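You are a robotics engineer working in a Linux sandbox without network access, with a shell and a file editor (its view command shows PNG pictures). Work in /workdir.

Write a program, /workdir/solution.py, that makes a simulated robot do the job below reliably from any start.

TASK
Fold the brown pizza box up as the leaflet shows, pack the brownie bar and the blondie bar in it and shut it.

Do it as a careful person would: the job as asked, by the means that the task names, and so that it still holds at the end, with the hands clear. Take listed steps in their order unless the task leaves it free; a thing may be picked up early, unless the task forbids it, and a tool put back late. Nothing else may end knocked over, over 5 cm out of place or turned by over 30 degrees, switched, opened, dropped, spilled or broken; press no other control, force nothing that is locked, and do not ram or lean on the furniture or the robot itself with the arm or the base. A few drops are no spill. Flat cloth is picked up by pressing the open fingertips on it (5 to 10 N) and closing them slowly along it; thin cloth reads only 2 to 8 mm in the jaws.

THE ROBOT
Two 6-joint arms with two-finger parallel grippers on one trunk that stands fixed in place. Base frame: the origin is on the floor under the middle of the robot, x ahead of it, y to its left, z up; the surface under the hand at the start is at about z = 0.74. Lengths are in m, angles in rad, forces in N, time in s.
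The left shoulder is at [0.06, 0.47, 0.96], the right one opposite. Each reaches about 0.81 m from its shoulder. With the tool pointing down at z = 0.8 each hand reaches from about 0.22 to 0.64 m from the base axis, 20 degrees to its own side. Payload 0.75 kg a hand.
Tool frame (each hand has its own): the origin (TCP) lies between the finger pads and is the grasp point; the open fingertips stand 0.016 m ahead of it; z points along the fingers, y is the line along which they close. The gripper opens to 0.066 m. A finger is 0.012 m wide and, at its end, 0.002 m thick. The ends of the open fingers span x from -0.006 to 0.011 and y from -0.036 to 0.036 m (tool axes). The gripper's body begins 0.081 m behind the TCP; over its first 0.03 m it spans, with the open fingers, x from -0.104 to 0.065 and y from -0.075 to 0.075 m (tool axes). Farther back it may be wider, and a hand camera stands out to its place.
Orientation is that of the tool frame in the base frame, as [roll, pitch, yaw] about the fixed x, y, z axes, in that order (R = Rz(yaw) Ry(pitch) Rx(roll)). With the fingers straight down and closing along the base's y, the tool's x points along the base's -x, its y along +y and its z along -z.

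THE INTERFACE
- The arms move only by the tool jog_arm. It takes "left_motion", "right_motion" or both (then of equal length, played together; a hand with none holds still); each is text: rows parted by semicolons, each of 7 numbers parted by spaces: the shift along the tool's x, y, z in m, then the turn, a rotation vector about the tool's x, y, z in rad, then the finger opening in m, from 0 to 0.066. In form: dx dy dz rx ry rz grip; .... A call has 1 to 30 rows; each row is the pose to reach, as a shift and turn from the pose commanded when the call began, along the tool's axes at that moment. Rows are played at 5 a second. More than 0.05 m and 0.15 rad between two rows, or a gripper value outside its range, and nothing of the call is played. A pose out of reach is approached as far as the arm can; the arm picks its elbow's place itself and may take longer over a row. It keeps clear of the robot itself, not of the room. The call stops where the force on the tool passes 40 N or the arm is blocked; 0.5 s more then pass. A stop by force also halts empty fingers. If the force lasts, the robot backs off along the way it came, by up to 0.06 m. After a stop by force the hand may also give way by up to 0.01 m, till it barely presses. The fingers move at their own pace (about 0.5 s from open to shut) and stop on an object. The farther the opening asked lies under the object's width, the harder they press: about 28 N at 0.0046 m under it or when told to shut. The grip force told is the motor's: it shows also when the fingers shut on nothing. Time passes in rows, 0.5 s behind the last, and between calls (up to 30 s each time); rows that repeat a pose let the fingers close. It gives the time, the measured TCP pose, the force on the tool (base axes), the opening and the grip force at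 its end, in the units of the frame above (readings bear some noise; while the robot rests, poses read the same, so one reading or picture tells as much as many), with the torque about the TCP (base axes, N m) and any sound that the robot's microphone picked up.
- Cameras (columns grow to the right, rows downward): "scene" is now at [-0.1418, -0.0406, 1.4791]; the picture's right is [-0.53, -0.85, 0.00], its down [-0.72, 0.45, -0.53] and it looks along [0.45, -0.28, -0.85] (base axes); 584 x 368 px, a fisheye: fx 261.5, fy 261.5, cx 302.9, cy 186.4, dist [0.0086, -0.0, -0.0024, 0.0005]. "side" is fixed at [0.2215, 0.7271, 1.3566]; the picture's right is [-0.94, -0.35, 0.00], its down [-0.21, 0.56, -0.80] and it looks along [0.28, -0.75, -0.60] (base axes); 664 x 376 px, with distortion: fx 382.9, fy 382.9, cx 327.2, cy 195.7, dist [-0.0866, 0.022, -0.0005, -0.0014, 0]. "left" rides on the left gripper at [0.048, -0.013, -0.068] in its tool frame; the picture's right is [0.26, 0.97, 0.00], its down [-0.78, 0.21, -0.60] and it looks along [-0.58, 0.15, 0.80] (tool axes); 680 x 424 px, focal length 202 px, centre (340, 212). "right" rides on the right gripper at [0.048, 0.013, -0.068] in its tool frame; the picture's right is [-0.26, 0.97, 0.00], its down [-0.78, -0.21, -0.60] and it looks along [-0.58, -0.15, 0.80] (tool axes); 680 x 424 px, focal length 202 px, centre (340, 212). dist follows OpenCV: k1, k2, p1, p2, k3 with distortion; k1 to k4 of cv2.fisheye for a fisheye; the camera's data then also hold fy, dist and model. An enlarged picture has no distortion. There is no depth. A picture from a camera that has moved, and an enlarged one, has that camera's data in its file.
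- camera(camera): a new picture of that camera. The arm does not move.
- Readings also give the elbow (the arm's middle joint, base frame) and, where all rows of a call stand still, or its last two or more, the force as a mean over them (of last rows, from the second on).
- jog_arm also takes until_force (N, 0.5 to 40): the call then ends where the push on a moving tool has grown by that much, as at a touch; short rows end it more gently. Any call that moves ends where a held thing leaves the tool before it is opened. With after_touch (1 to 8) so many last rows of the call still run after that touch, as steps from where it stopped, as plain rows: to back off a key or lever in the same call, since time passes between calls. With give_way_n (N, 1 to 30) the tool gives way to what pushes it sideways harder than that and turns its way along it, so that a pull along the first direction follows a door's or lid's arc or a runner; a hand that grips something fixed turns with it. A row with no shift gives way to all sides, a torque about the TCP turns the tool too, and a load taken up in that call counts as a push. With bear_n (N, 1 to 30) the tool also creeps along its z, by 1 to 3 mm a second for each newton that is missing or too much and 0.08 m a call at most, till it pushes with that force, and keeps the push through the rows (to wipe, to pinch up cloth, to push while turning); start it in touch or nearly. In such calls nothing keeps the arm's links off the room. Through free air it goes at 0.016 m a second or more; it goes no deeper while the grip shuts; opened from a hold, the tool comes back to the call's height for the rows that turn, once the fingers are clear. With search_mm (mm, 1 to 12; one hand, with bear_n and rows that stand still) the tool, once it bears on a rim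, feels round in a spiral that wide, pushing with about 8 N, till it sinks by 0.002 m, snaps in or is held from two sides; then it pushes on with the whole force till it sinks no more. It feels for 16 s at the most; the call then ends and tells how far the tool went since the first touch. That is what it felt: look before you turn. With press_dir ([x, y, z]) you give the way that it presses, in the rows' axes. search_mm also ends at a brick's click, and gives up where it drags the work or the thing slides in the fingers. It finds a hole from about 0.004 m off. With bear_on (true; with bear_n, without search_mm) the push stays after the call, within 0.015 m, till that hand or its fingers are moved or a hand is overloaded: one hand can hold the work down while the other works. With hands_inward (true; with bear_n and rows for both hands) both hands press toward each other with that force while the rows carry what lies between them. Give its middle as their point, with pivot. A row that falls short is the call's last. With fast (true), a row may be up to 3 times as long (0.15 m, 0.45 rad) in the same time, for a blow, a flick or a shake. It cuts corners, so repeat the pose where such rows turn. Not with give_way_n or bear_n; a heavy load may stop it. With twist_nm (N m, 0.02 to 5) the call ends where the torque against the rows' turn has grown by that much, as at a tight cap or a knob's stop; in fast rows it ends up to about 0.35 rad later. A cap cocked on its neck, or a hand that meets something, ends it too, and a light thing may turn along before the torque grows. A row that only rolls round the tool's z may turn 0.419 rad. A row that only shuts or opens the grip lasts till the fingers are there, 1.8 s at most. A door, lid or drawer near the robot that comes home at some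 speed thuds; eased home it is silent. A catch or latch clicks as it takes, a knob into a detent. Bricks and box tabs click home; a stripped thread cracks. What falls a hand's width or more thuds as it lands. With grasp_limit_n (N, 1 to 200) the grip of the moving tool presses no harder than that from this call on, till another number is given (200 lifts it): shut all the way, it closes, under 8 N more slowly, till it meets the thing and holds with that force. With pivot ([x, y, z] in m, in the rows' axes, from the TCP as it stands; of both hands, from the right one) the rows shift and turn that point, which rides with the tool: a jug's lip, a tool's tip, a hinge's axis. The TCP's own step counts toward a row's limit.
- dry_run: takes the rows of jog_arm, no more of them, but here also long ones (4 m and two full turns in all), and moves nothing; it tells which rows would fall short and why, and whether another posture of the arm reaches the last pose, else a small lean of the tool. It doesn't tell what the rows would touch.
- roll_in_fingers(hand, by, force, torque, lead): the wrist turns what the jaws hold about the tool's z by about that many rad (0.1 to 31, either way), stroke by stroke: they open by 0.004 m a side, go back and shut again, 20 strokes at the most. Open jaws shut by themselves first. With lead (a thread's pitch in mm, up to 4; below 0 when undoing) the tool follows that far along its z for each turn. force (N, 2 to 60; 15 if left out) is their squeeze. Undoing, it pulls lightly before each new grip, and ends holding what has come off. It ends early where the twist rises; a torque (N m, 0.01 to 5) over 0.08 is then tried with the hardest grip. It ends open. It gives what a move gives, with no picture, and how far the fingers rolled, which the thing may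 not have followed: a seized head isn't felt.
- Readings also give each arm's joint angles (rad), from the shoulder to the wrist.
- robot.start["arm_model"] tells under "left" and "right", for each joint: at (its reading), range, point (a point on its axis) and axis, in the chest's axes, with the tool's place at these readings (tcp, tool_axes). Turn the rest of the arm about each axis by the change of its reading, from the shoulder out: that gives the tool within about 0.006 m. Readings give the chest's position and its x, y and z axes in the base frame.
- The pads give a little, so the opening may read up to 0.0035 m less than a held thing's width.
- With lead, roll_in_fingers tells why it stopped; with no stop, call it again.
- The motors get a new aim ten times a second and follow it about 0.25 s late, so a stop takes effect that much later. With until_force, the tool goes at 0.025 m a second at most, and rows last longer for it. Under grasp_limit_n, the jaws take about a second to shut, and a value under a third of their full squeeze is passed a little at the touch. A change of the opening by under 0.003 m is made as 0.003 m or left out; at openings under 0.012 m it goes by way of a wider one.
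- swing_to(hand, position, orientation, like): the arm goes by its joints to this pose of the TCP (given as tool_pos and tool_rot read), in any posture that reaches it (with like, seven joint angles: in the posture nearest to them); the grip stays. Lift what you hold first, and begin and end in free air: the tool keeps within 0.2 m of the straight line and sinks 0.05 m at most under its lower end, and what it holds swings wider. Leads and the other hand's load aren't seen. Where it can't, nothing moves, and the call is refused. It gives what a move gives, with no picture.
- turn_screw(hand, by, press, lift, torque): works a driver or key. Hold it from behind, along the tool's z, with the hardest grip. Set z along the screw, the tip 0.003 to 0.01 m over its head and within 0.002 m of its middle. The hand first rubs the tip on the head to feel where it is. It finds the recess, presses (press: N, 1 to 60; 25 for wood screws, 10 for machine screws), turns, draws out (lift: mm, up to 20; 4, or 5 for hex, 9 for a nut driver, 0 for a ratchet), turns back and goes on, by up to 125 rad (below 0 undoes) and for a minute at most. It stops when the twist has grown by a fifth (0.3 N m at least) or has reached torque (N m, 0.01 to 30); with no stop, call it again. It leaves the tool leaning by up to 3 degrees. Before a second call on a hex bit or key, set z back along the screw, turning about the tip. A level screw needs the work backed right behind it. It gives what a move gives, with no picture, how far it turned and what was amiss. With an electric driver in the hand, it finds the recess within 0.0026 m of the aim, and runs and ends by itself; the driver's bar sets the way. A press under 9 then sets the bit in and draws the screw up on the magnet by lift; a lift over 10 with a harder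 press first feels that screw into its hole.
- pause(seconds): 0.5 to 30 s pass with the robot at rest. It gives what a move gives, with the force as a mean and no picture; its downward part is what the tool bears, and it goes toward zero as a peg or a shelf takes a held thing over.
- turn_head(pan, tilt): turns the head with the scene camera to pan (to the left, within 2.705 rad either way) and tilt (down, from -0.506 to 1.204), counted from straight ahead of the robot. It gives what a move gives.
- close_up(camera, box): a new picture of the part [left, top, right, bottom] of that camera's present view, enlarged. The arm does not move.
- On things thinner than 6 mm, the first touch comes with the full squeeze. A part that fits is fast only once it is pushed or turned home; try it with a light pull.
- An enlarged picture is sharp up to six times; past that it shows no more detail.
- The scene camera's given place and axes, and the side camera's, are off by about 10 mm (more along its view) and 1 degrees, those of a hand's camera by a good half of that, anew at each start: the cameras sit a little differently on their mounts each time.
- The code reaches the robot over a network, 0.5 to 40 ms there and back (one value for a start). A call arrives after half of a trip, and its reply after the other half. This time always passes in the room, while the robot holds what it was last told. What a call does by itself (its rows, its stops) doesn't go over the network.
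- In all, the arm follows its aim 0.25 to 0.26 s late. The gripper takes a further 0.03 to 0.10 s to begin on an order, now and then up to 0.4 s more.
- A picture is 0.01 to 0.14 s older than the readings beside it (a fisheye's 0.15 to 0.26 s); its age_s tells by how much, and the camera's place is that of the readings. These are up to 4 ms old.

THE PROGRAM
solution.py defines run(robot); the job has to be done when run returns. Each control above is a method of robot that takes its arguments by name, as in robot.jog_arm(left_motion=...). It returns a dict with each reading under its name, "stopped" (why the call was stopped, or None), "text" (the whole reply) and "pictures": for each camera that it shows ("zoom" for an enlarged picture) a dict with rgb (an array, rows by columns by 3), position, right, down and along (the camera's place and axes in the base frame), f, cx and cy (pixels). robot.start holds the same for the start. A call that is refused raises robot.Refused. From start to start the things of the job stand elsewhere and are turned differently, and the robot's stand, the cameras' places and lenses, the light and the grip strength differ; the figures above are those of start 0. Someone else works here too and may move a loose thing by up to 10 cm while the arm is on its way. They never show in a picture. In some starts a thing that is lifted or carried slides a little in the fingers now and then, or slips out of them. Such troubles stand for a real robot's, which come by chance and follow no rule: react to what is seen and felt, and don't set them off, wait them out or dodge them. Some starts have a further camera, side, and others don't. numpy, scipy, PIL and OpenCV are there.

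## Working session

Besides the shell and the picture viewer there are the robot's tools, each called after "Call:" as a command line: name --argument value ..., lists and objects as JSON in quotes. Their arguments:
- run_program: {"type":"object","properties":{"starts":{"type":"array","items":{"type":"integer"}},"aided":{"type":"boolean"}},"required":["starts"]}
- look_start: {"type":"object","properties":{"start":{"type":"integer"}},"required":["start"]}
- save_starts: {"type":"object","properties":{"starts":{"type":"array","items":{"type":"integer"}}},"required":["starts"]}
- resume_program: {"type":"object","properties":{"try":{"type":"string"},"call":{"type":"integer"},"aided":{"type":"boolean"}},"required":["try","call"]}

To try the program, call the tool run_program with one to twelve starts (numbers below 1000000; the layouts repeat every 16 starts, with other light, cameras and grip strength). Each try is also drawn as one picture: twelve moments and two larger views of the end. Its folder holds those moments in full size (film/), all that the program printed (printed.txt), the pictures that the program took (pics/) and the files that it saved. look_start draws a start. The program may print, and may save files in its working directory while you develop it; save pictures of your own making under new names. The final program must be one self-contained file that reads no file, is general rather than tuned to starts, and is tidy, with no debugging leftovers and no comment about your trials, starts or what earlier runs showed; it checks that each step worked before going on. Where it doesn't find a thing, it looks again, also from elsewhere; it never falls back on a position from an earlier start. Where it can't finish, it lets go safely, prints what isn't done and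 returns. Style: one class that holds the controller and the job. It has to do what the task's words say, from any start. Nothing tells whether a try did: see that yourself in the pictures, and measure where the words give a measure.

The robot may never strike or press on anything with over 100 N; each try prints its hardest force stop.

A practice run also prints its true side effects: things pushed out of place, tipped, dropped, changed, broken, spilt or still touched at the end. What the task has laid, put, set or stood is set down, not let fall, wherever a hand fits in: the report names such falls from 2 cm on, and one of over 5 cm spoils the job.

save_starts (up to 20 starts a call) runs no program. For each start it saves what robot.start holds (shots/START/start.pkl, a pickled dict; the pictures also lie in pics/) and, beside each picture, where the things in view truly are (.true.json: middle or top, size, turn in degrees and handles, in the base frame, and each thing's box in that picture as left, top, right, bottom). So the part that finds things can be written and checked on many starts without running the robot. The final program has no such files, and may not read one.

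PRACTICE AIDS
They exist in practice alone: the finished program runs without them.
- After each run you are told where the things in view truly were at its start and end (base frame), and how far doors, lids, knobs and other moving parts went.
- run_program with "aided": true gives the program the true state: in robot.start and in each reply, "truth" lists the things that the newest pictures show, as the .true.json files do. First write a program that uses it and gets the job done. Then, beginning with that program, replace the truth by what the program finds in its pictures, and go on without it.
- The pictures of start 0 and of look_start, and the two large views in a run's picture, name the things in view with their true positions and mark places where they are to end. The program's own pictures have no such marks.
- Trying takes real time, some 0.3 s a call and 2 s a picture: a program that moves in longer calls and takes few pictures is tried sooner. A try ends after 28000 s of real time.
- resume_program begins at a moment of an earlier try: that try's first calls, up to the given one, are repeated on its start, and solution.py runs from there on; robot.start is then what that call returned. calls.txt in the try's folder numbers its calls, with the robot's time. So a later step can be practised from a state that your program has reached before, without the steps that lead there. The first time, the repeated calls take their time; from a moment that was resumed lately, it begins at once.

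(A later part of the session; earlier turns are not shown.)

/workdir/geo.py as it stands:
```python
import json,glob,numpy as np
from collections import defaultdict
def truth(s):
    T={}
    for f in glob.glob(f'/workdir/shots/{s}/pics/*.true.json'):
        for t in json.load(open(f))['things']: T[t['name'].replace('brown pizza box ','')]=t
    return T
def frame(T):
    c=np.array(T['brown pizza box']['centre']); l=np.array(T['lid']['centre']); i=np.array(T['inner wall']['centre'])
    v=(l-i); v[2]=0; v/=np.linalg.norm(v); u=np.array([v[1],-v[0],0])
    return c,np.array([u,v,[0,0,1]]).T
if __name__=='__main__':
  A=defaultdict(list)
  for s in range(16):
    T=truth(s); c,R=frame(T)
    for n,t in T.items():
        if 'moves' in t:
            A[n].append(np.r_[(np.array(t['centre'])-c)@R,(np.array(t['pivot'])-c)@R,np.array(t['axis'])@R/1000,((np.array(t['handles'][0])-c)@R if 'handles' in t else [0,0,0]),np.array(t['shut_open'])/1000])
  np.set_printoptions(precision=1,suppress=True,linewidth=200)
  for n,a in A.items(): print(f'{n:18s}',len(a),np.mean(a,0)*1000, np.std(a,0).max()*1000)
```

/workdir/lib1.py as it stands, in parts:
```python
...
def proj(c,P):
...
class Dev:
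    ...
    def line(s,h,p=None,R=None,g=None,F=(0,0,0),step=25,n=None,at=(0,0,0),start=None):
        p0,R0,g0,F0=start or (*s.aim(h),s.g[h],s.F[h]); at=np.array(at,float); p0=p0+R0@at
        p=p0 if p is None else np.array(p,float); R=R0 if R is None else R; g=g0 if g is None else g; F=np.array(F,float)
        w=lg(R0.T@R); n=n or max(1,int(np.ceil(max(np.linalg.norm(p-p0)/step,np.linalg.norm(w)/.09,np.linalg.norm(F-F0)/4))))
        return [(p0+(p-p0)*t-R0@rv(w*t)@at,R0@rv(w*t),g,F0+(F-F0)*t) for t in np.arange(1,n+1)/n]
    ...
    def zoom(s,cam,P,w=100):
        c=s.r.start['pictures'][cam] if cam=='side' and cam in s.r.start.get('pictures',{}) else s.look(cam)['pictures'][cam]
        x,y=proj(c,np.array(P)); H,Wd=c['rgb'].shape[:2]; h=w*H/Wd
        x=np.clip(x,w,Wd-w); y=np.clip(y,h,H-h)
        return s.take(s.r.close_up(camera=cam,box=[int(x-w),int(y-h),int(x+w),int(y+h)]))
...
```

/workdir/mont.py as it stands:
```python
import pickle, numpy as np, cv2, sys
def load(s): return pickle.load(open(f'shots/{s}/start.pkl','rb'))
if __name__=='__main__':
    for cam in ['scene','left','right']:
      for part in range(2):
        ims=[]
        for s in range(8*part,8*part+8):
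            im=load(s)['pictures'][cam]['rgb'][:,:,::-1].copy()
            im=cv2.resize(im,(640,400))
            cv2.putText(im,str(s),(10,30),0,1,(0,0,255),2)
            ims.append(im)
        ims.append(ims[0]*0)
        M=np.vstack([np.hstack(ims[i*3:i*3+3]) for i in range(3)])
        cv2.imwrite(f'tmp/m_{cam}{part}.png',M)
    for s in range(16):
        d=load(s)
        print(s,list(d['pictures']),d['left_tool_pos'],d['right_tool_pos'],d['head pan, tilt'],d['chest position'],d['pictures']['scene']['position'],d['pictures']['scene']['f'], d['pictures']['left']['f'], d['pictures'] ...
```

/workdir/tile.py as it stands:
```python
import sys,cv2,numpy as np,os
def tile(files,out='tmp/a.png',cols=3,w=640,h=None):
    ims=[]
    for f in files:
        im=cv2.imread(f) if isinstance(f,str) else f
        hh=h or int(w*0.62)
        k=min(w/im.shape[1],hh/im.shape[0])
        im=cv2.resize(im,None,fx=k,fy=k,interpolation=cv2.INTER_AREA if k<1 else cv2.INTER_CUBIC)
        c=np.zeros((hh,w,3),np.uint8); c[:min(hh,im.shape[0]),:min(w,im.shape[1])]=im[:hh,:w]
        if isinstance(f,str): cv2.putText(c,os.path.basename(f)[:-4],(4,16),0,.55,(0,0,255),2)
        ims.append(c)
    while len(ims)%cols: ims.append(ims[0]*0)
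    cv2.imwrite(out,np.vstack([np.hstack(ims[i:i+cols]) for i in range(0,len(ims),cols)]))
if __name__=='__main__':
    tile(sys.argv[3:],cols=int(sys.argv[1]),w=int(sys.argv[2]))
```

Call:
run_program --starts '[8]' --aided true

```text
start 8: the program ran to its end; ended at 168 s after 42 calls; force stops 0; side effects: bake box is still touched; bake box left side is still touched; picture: runs/017_start8/film.png
truly, at the start (base frame, m): brown pizza box middle [0.431, 0.024, 0.741], turned 6.0 degrees; brownie bar middle [0.35, -0.322, 0.75], turned 3.0 degrees; brown pizza box inside top [0.431, 0.025, 0.742], turned 6.0 degrees; blondie bar middle [0.568, -0.339, 0.75], turned 27.0 degrees; brown pizza box left side middle [0.314, 0.012, 0.741], turned to 0.0 degrees (shut 90.0, open 0.0); brown pizza box left back ear middle [0.303, 0.132, 0.741], turned to 0.0 degrees (shut 90.0, open 0.0); brown pizza box inner wall middle [0.448, -0.153, 0.741], turned to -0.0 degrees (shut 90.0, open 0.0); brown pizza box left front ear middle [0.327, -0.109, 0.741], turned to -0.0 degrees (shut 90.0, open 0.0); brown pizza box back wall middle [0.419, 0.144, 0.741], turned to -0.0 degrees (shut 90.0, open 0.0); brown pizza box wall top middle [0.445, -0.125, 0.741], turned to -0.0 degrees (shut 90.0, open 0.0); brown pizza box front wall middle [0.443, -0.096, 0.741], turned to -0.0 degrees (shut 90.0, open 0.0); brown pizza box left lid wing middle [0.3, 0.254, 0.741], turned to 0.0 degrees (shut 90.0, open 0.0); brown pizza box right front ear middle [0.559, -0.086, 0.741], turned to -0.0 degrees (shut 90.0, open 0.0); brown pizza box lid middle [0.408, 0.26, 0.741], turned to 0.0 degrees (shut 90.0, open 0.0); brown pizza box right side middle [0.548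, 0.035, 0.741], turned to 0.0 degrees (shut 90.0, open 0.0); brown pizza box right back ear middle [0.536, 0.154, 0.741], turned to 0.0 degrees (shut 90.0, open 0.0)
truly, at the end (base frame, m): brown pizza box middle [0.432, 0.024, 0.741], turned 5.0 degrees; brownie bar middle [0.35, -0.322, 0.75], turned 3.0 degrees; brown pizza box inside top [0.432, 0.025, 0.742], turned 5.0 degrees; blondie bar middle [0.568, -0.339, 0.75], turned 27.0 degrees; brown pizza box left side middle [0.349, 0.016, 0.766], turned to 105.8 degrees (shut 90.0, open 0.0); brown pizza box right side middle [0.549, 0.035, 0.741], turned to 0.2 degrees (shut 90.0, open 0.0); brown pizza box left front ear middle [0.357, -0.105, 0.767], turned to -7.1 degrees (shut 90.0, open 0.0); brown pizza box front wall middle [0.444, -0.097, 0.741], turned to 0.0 degrees (shut 90.0, open 0.0); brown pizza box right front ear middle [0.56, -0.086, 0.741], turned to 0.0 degrees (shut 90.0, open 0.0); brown pizza box back wall middle [0.421, 0.144, 0.741], turned to 0.1 degrees (shut 90.0, open 0.0); brown pizza box right back ear middle [0.537, 0.154, 0.741], turned to 0.2 degrees (shut 90.0, open 0.0); brown pizza box left back ear middle [0.334, 0.135, 0.767], turned to -7.3 degrees (shut 90.0, open 0.0); brown pizza box wall top middle [0.446, -0.125, 0.741], turned to -0.0 degrees (shut 90.0, open 0.0); brown pizza box inner wall middle [0.449, -0.153, 0.741], turned to -0.0 degrees (shut 90.0, open 0.0); brown pizza box lid middle [0.41, 0.26, 0.741], turned to -0.1 degrees (shut 90.0, open 0.0); brown pizza box right lid wing middle [0.517, 0.274, 0.741], turned to 0.0 degrees (shut 90.0, open 0.0)
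truly, parts that move: brown pizza box left side turns from 90 (shut) to 0 (open) degrees: 0 at the start, 0 to 146.9 on the way, 105.8 at the end; brown pizza box left back ear turns from 90 (shut) to 0 (open) degrees: 0 at the start, -14.3 to 0 on the way, -7.3 at the end; brown pizza box inner wall turns from 90 (shut) to 0 (open) degrees: -0 at the start, -0 to -0 on the way, -0 at the end; brown pizza box left front ear turns from 90 (shut) to 0 (open) degrees: -0 at the start, -14.3 to -0 on the way, -7.1 at the end; brown pizza box back wall turns from 90 (shut) to 0 (open) degrees: -0 at the start, -0 to 0.1 on the way, 0.1 at the end; brown pizza box wall top turns from 90 (shut) to 0 (open) degrees: -0 at the start, -0 to -0 on the way, -0 at the end; brown pizza box front wall turns from 90 (shut) to 0 (open) degrees: -0 at the start, -0 to -0 on the way, 0 at the end; brown pizza box left lid wing turns from 90 (shut) to 0 (open) degrees: 0 at the start, 0 to 0 on the way, 0 at the end
up [-99.  -35.   28.7] 0.0 0 20.5
off [-155.9  -12.3   28.8] 0.0 0 21.6
up [-136.7  -11.9   26.1] 29.7 0 28.2
off [-154.1  -13.4   28. ] 8.9 0 29.3
low [-155.   -16.5    2.2] 8.9 0 31.0
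in [-133.9  -10.1    1.3] 17.6 0 32.3
50 [-121.1  -13.5   23.6] 45.7 0 34.4
  rel [-129.4  -12.4    3.4] 24.0 0 35.7
50 [-117.9  -15.7   23.8] 48.7 0 37.9
held [-115.3  -14.9   26.8] 53.6 0 48.4
  rel [-128.8  -13.4    4.4] 25.3 0 49.7
90 [-100.2  -13.6   32.6] 78.0 0 51.8
  rel [-120.   -15.1   20.7] 45.0 0 53.1
  wait [-122.4  -16.3   16.9] 40.6 0 73.6
90 [-100.1  -12.9   32.4] 78.8 0 75.7
  rel [-119.8  -13.7   20.7] 45.0 0 77.0
  wait [-122.3  -14.4   17.6] 41.1 0 97.5
90 [-99.6 -12.2  33.7] 80.1 0 99.7
held [-97.1 -11.9  34.3] 84.3 0 115.2
  rel [-119.9  -14.5   21. ] 48.2 0 116.5
  wait [-122.8  -16.    17.4] 48.1 0 137.0
115 [-83.5 -12.1  32.1] 107.7 0 139.1
  rel [-110.3  -13.6   30.9] 63.1 0 140.4
130 [-75.9 -10.2  26.8] 124.7 0 142.5
  rel [-102.9  -13.    34. ] 75.7 0 143.8
  wait [-104.   -12.6   36.5] 74.9 0 164.3
160 [-67.7  -8.9  17.8] 146.9 0 166.5
  rel [-84.5 -13.8  34.2] 105.9 0 167.8
```

```bash
cd /workdir
cat > top.py <<'EOF'
from lib1 import *
import cv2,sys
from mont import load
from geo import truth,frame
from tile import tile
ims=[]
for s in range(16):
    d=load(s); k=2.6
    xs=np.arange(950,0,-k); ys=np.arange(650,-650,-k); Y,X=np.meshgrid(ys,xs); P=np.dstack([X,Y,X*0+740])
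    c=d['pictures']['scene']; a,b=proj(c,P); im=cv2.remap(c['rgb'][:,:,::-1].copy(),(a-.5).astype('f'),(b-.5).astype('f'),cv2.INTER_LINEAR)
    f=lambda x,y:(int((650-y)/k),int((950-x)/k))
    for sg in(1,-1): cv2.circle(im,f(60,470*sg),int(600/k),(255,0,0),1)
    cv2.line(im,f(180,600),f(180,-600),(0,255,0),1)
    T=truth(s); c,B=frame(T); cv2.putText(im,f'{s} {c[0]*1000:.0f},{c[1]*1000:.0f} {np.degrees(np.arctan2(B[1,0],B[0,0])):.0f}',(5,20),0,.6,(0,0,255),2)
    ims.append(im)
tile(ims,cols=4,w=490,h=358)
EOF
python3 top.py
```

```text
(no output)
```

View /workdir/tmp/a.png

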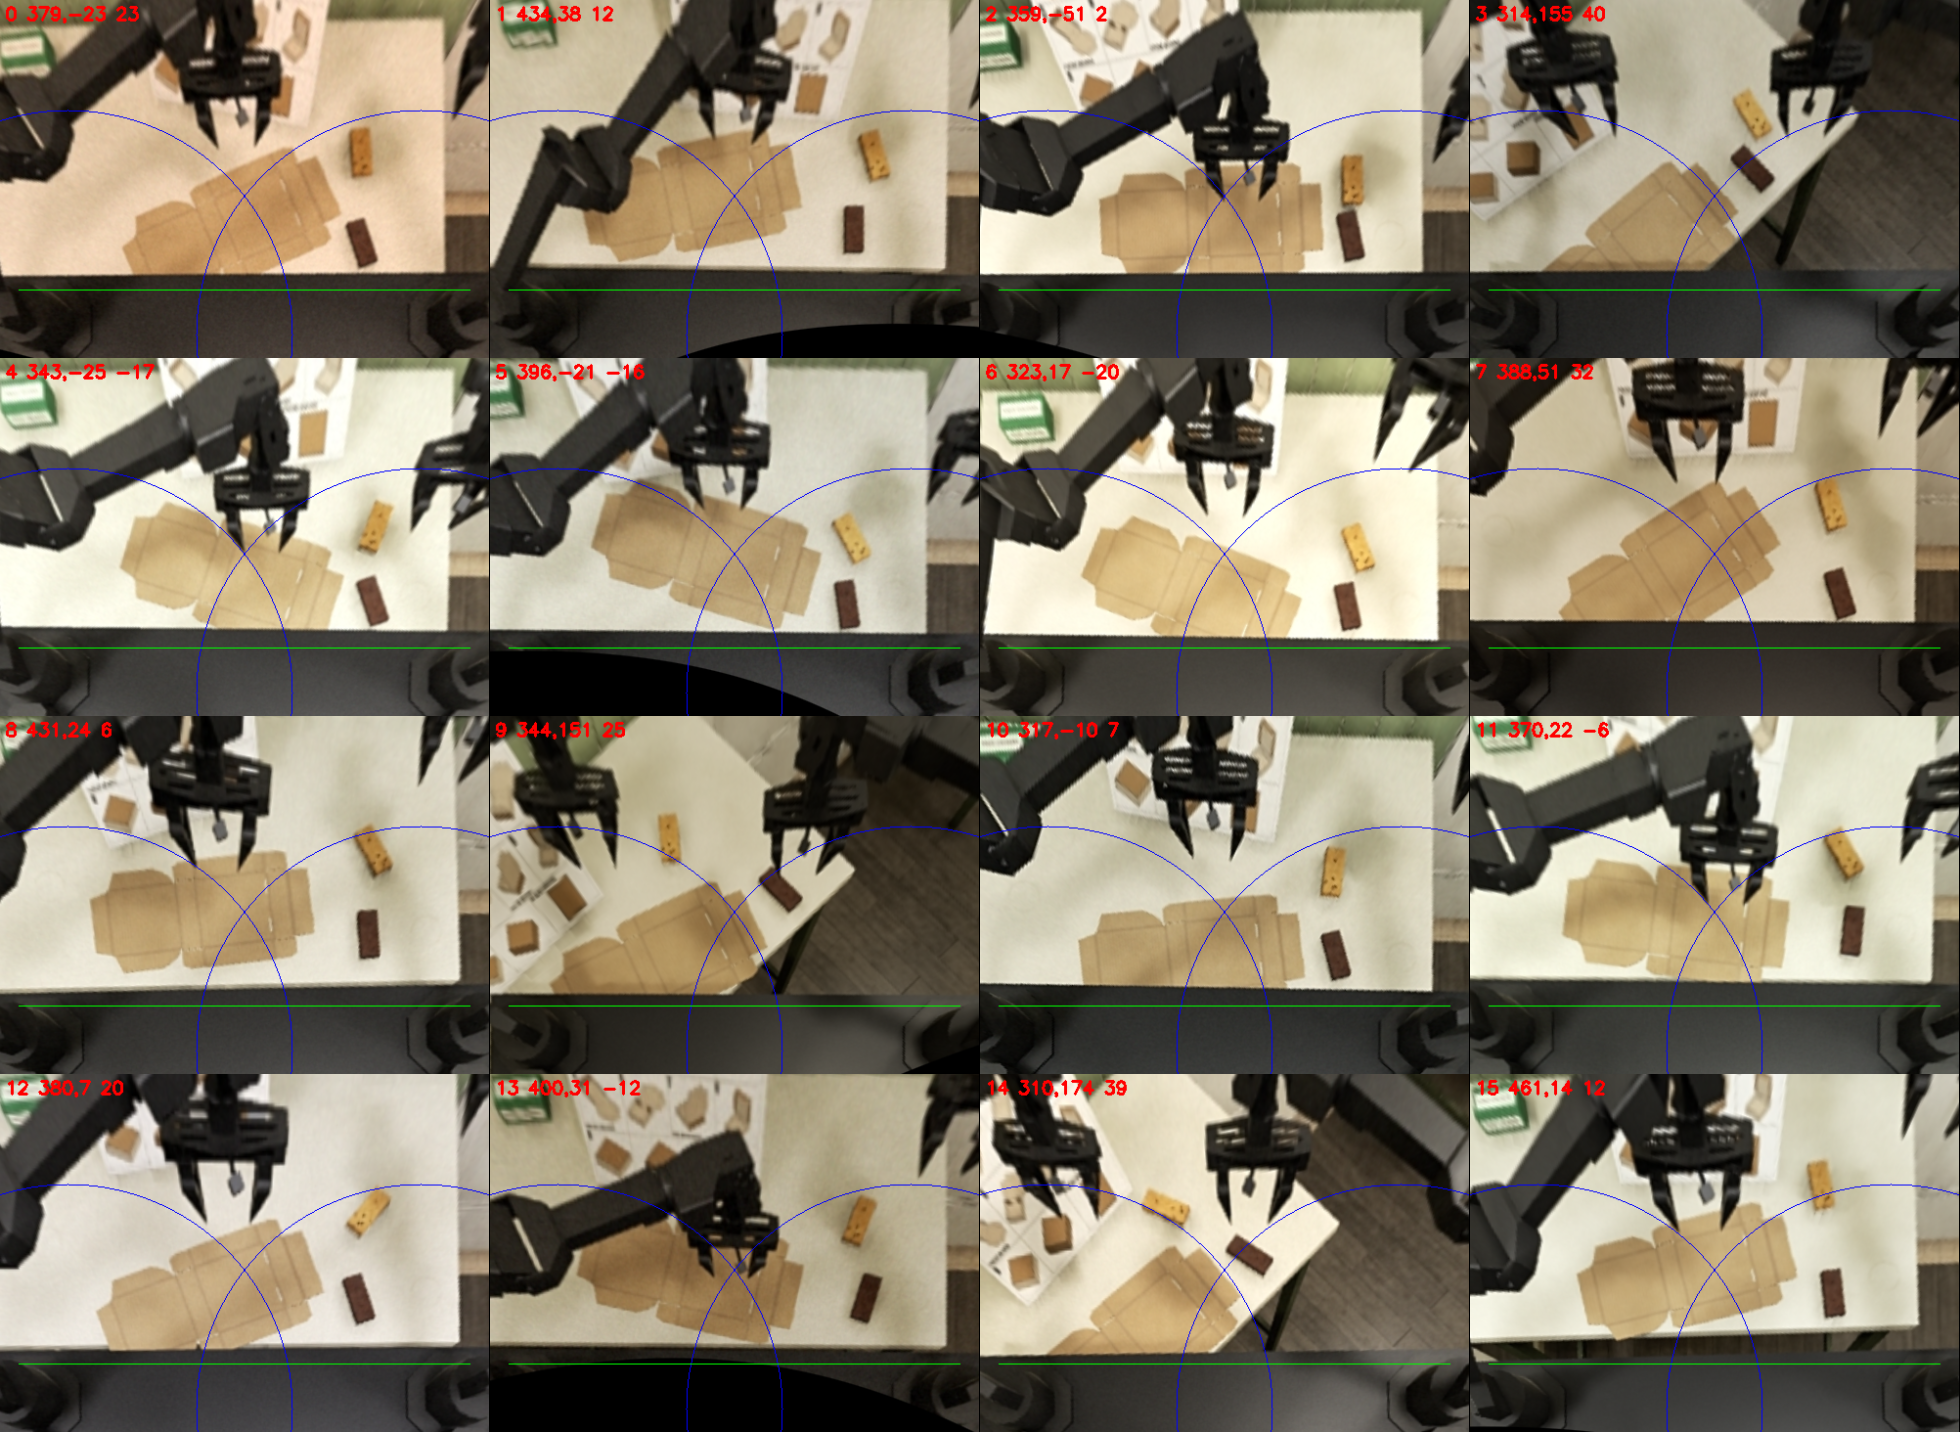

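```bash
cd /workdir && python3 tile.py 2 680 shots/8/pics/000_left.png $(ls runs/017_start8/pics/*right.png | tail -1) $(ls runs/017_start8/pics/*left.png | tail -1) $(ls runs/017_start8/pics/*scene.png | tail -1); python3 - <<'EOF'
from geo import *
for s in (3,9,14,5):
    T=truth(s); print(s,[(k,T[k].get('centre'),T[k].get('yaw')) for k in T if 'moves' not in T[k]])
EOF
```

```text
3 [('brown pizza box', [0.314, 0.155, 0.741], 40.0), ('brownie bar', [0.482, -0.091, 0.75], 43.0), ('inside', None, 40.0), ('blondie bar', [0.623, -0.092, 0.75], 31.0)]
9 [('brown pizza box', [0.344, 0.151, 0.741], 25.0), ('brownie bar', [0.497, -0.1, 0.75], 44.0), ('inside', None, 25.0), ('blondie bar', [0.635, 0.196, 0.75], 5.0)]
14 [('brown pizza box', [0.31, 0.174, 0.741], 39.0), ('brownie bar', [0.471, -0.06, 0.75], 56.0), ('inside', None, 39.0), ('blondie bar', [0.6, 0.16, 0.75], 66.0), ('leaflet', [0.569, 0.463, 0.873], -43.0)]
5 [('brown pizza box', [0.396, -0.021, 0.741], -16.0), ('brownie bar', [0.284, -0.301, 0.75], 9.0), ('inside', None, -16.0), ('blondie bar', [0.453, -0.312, 0.75], 29.0)]
```

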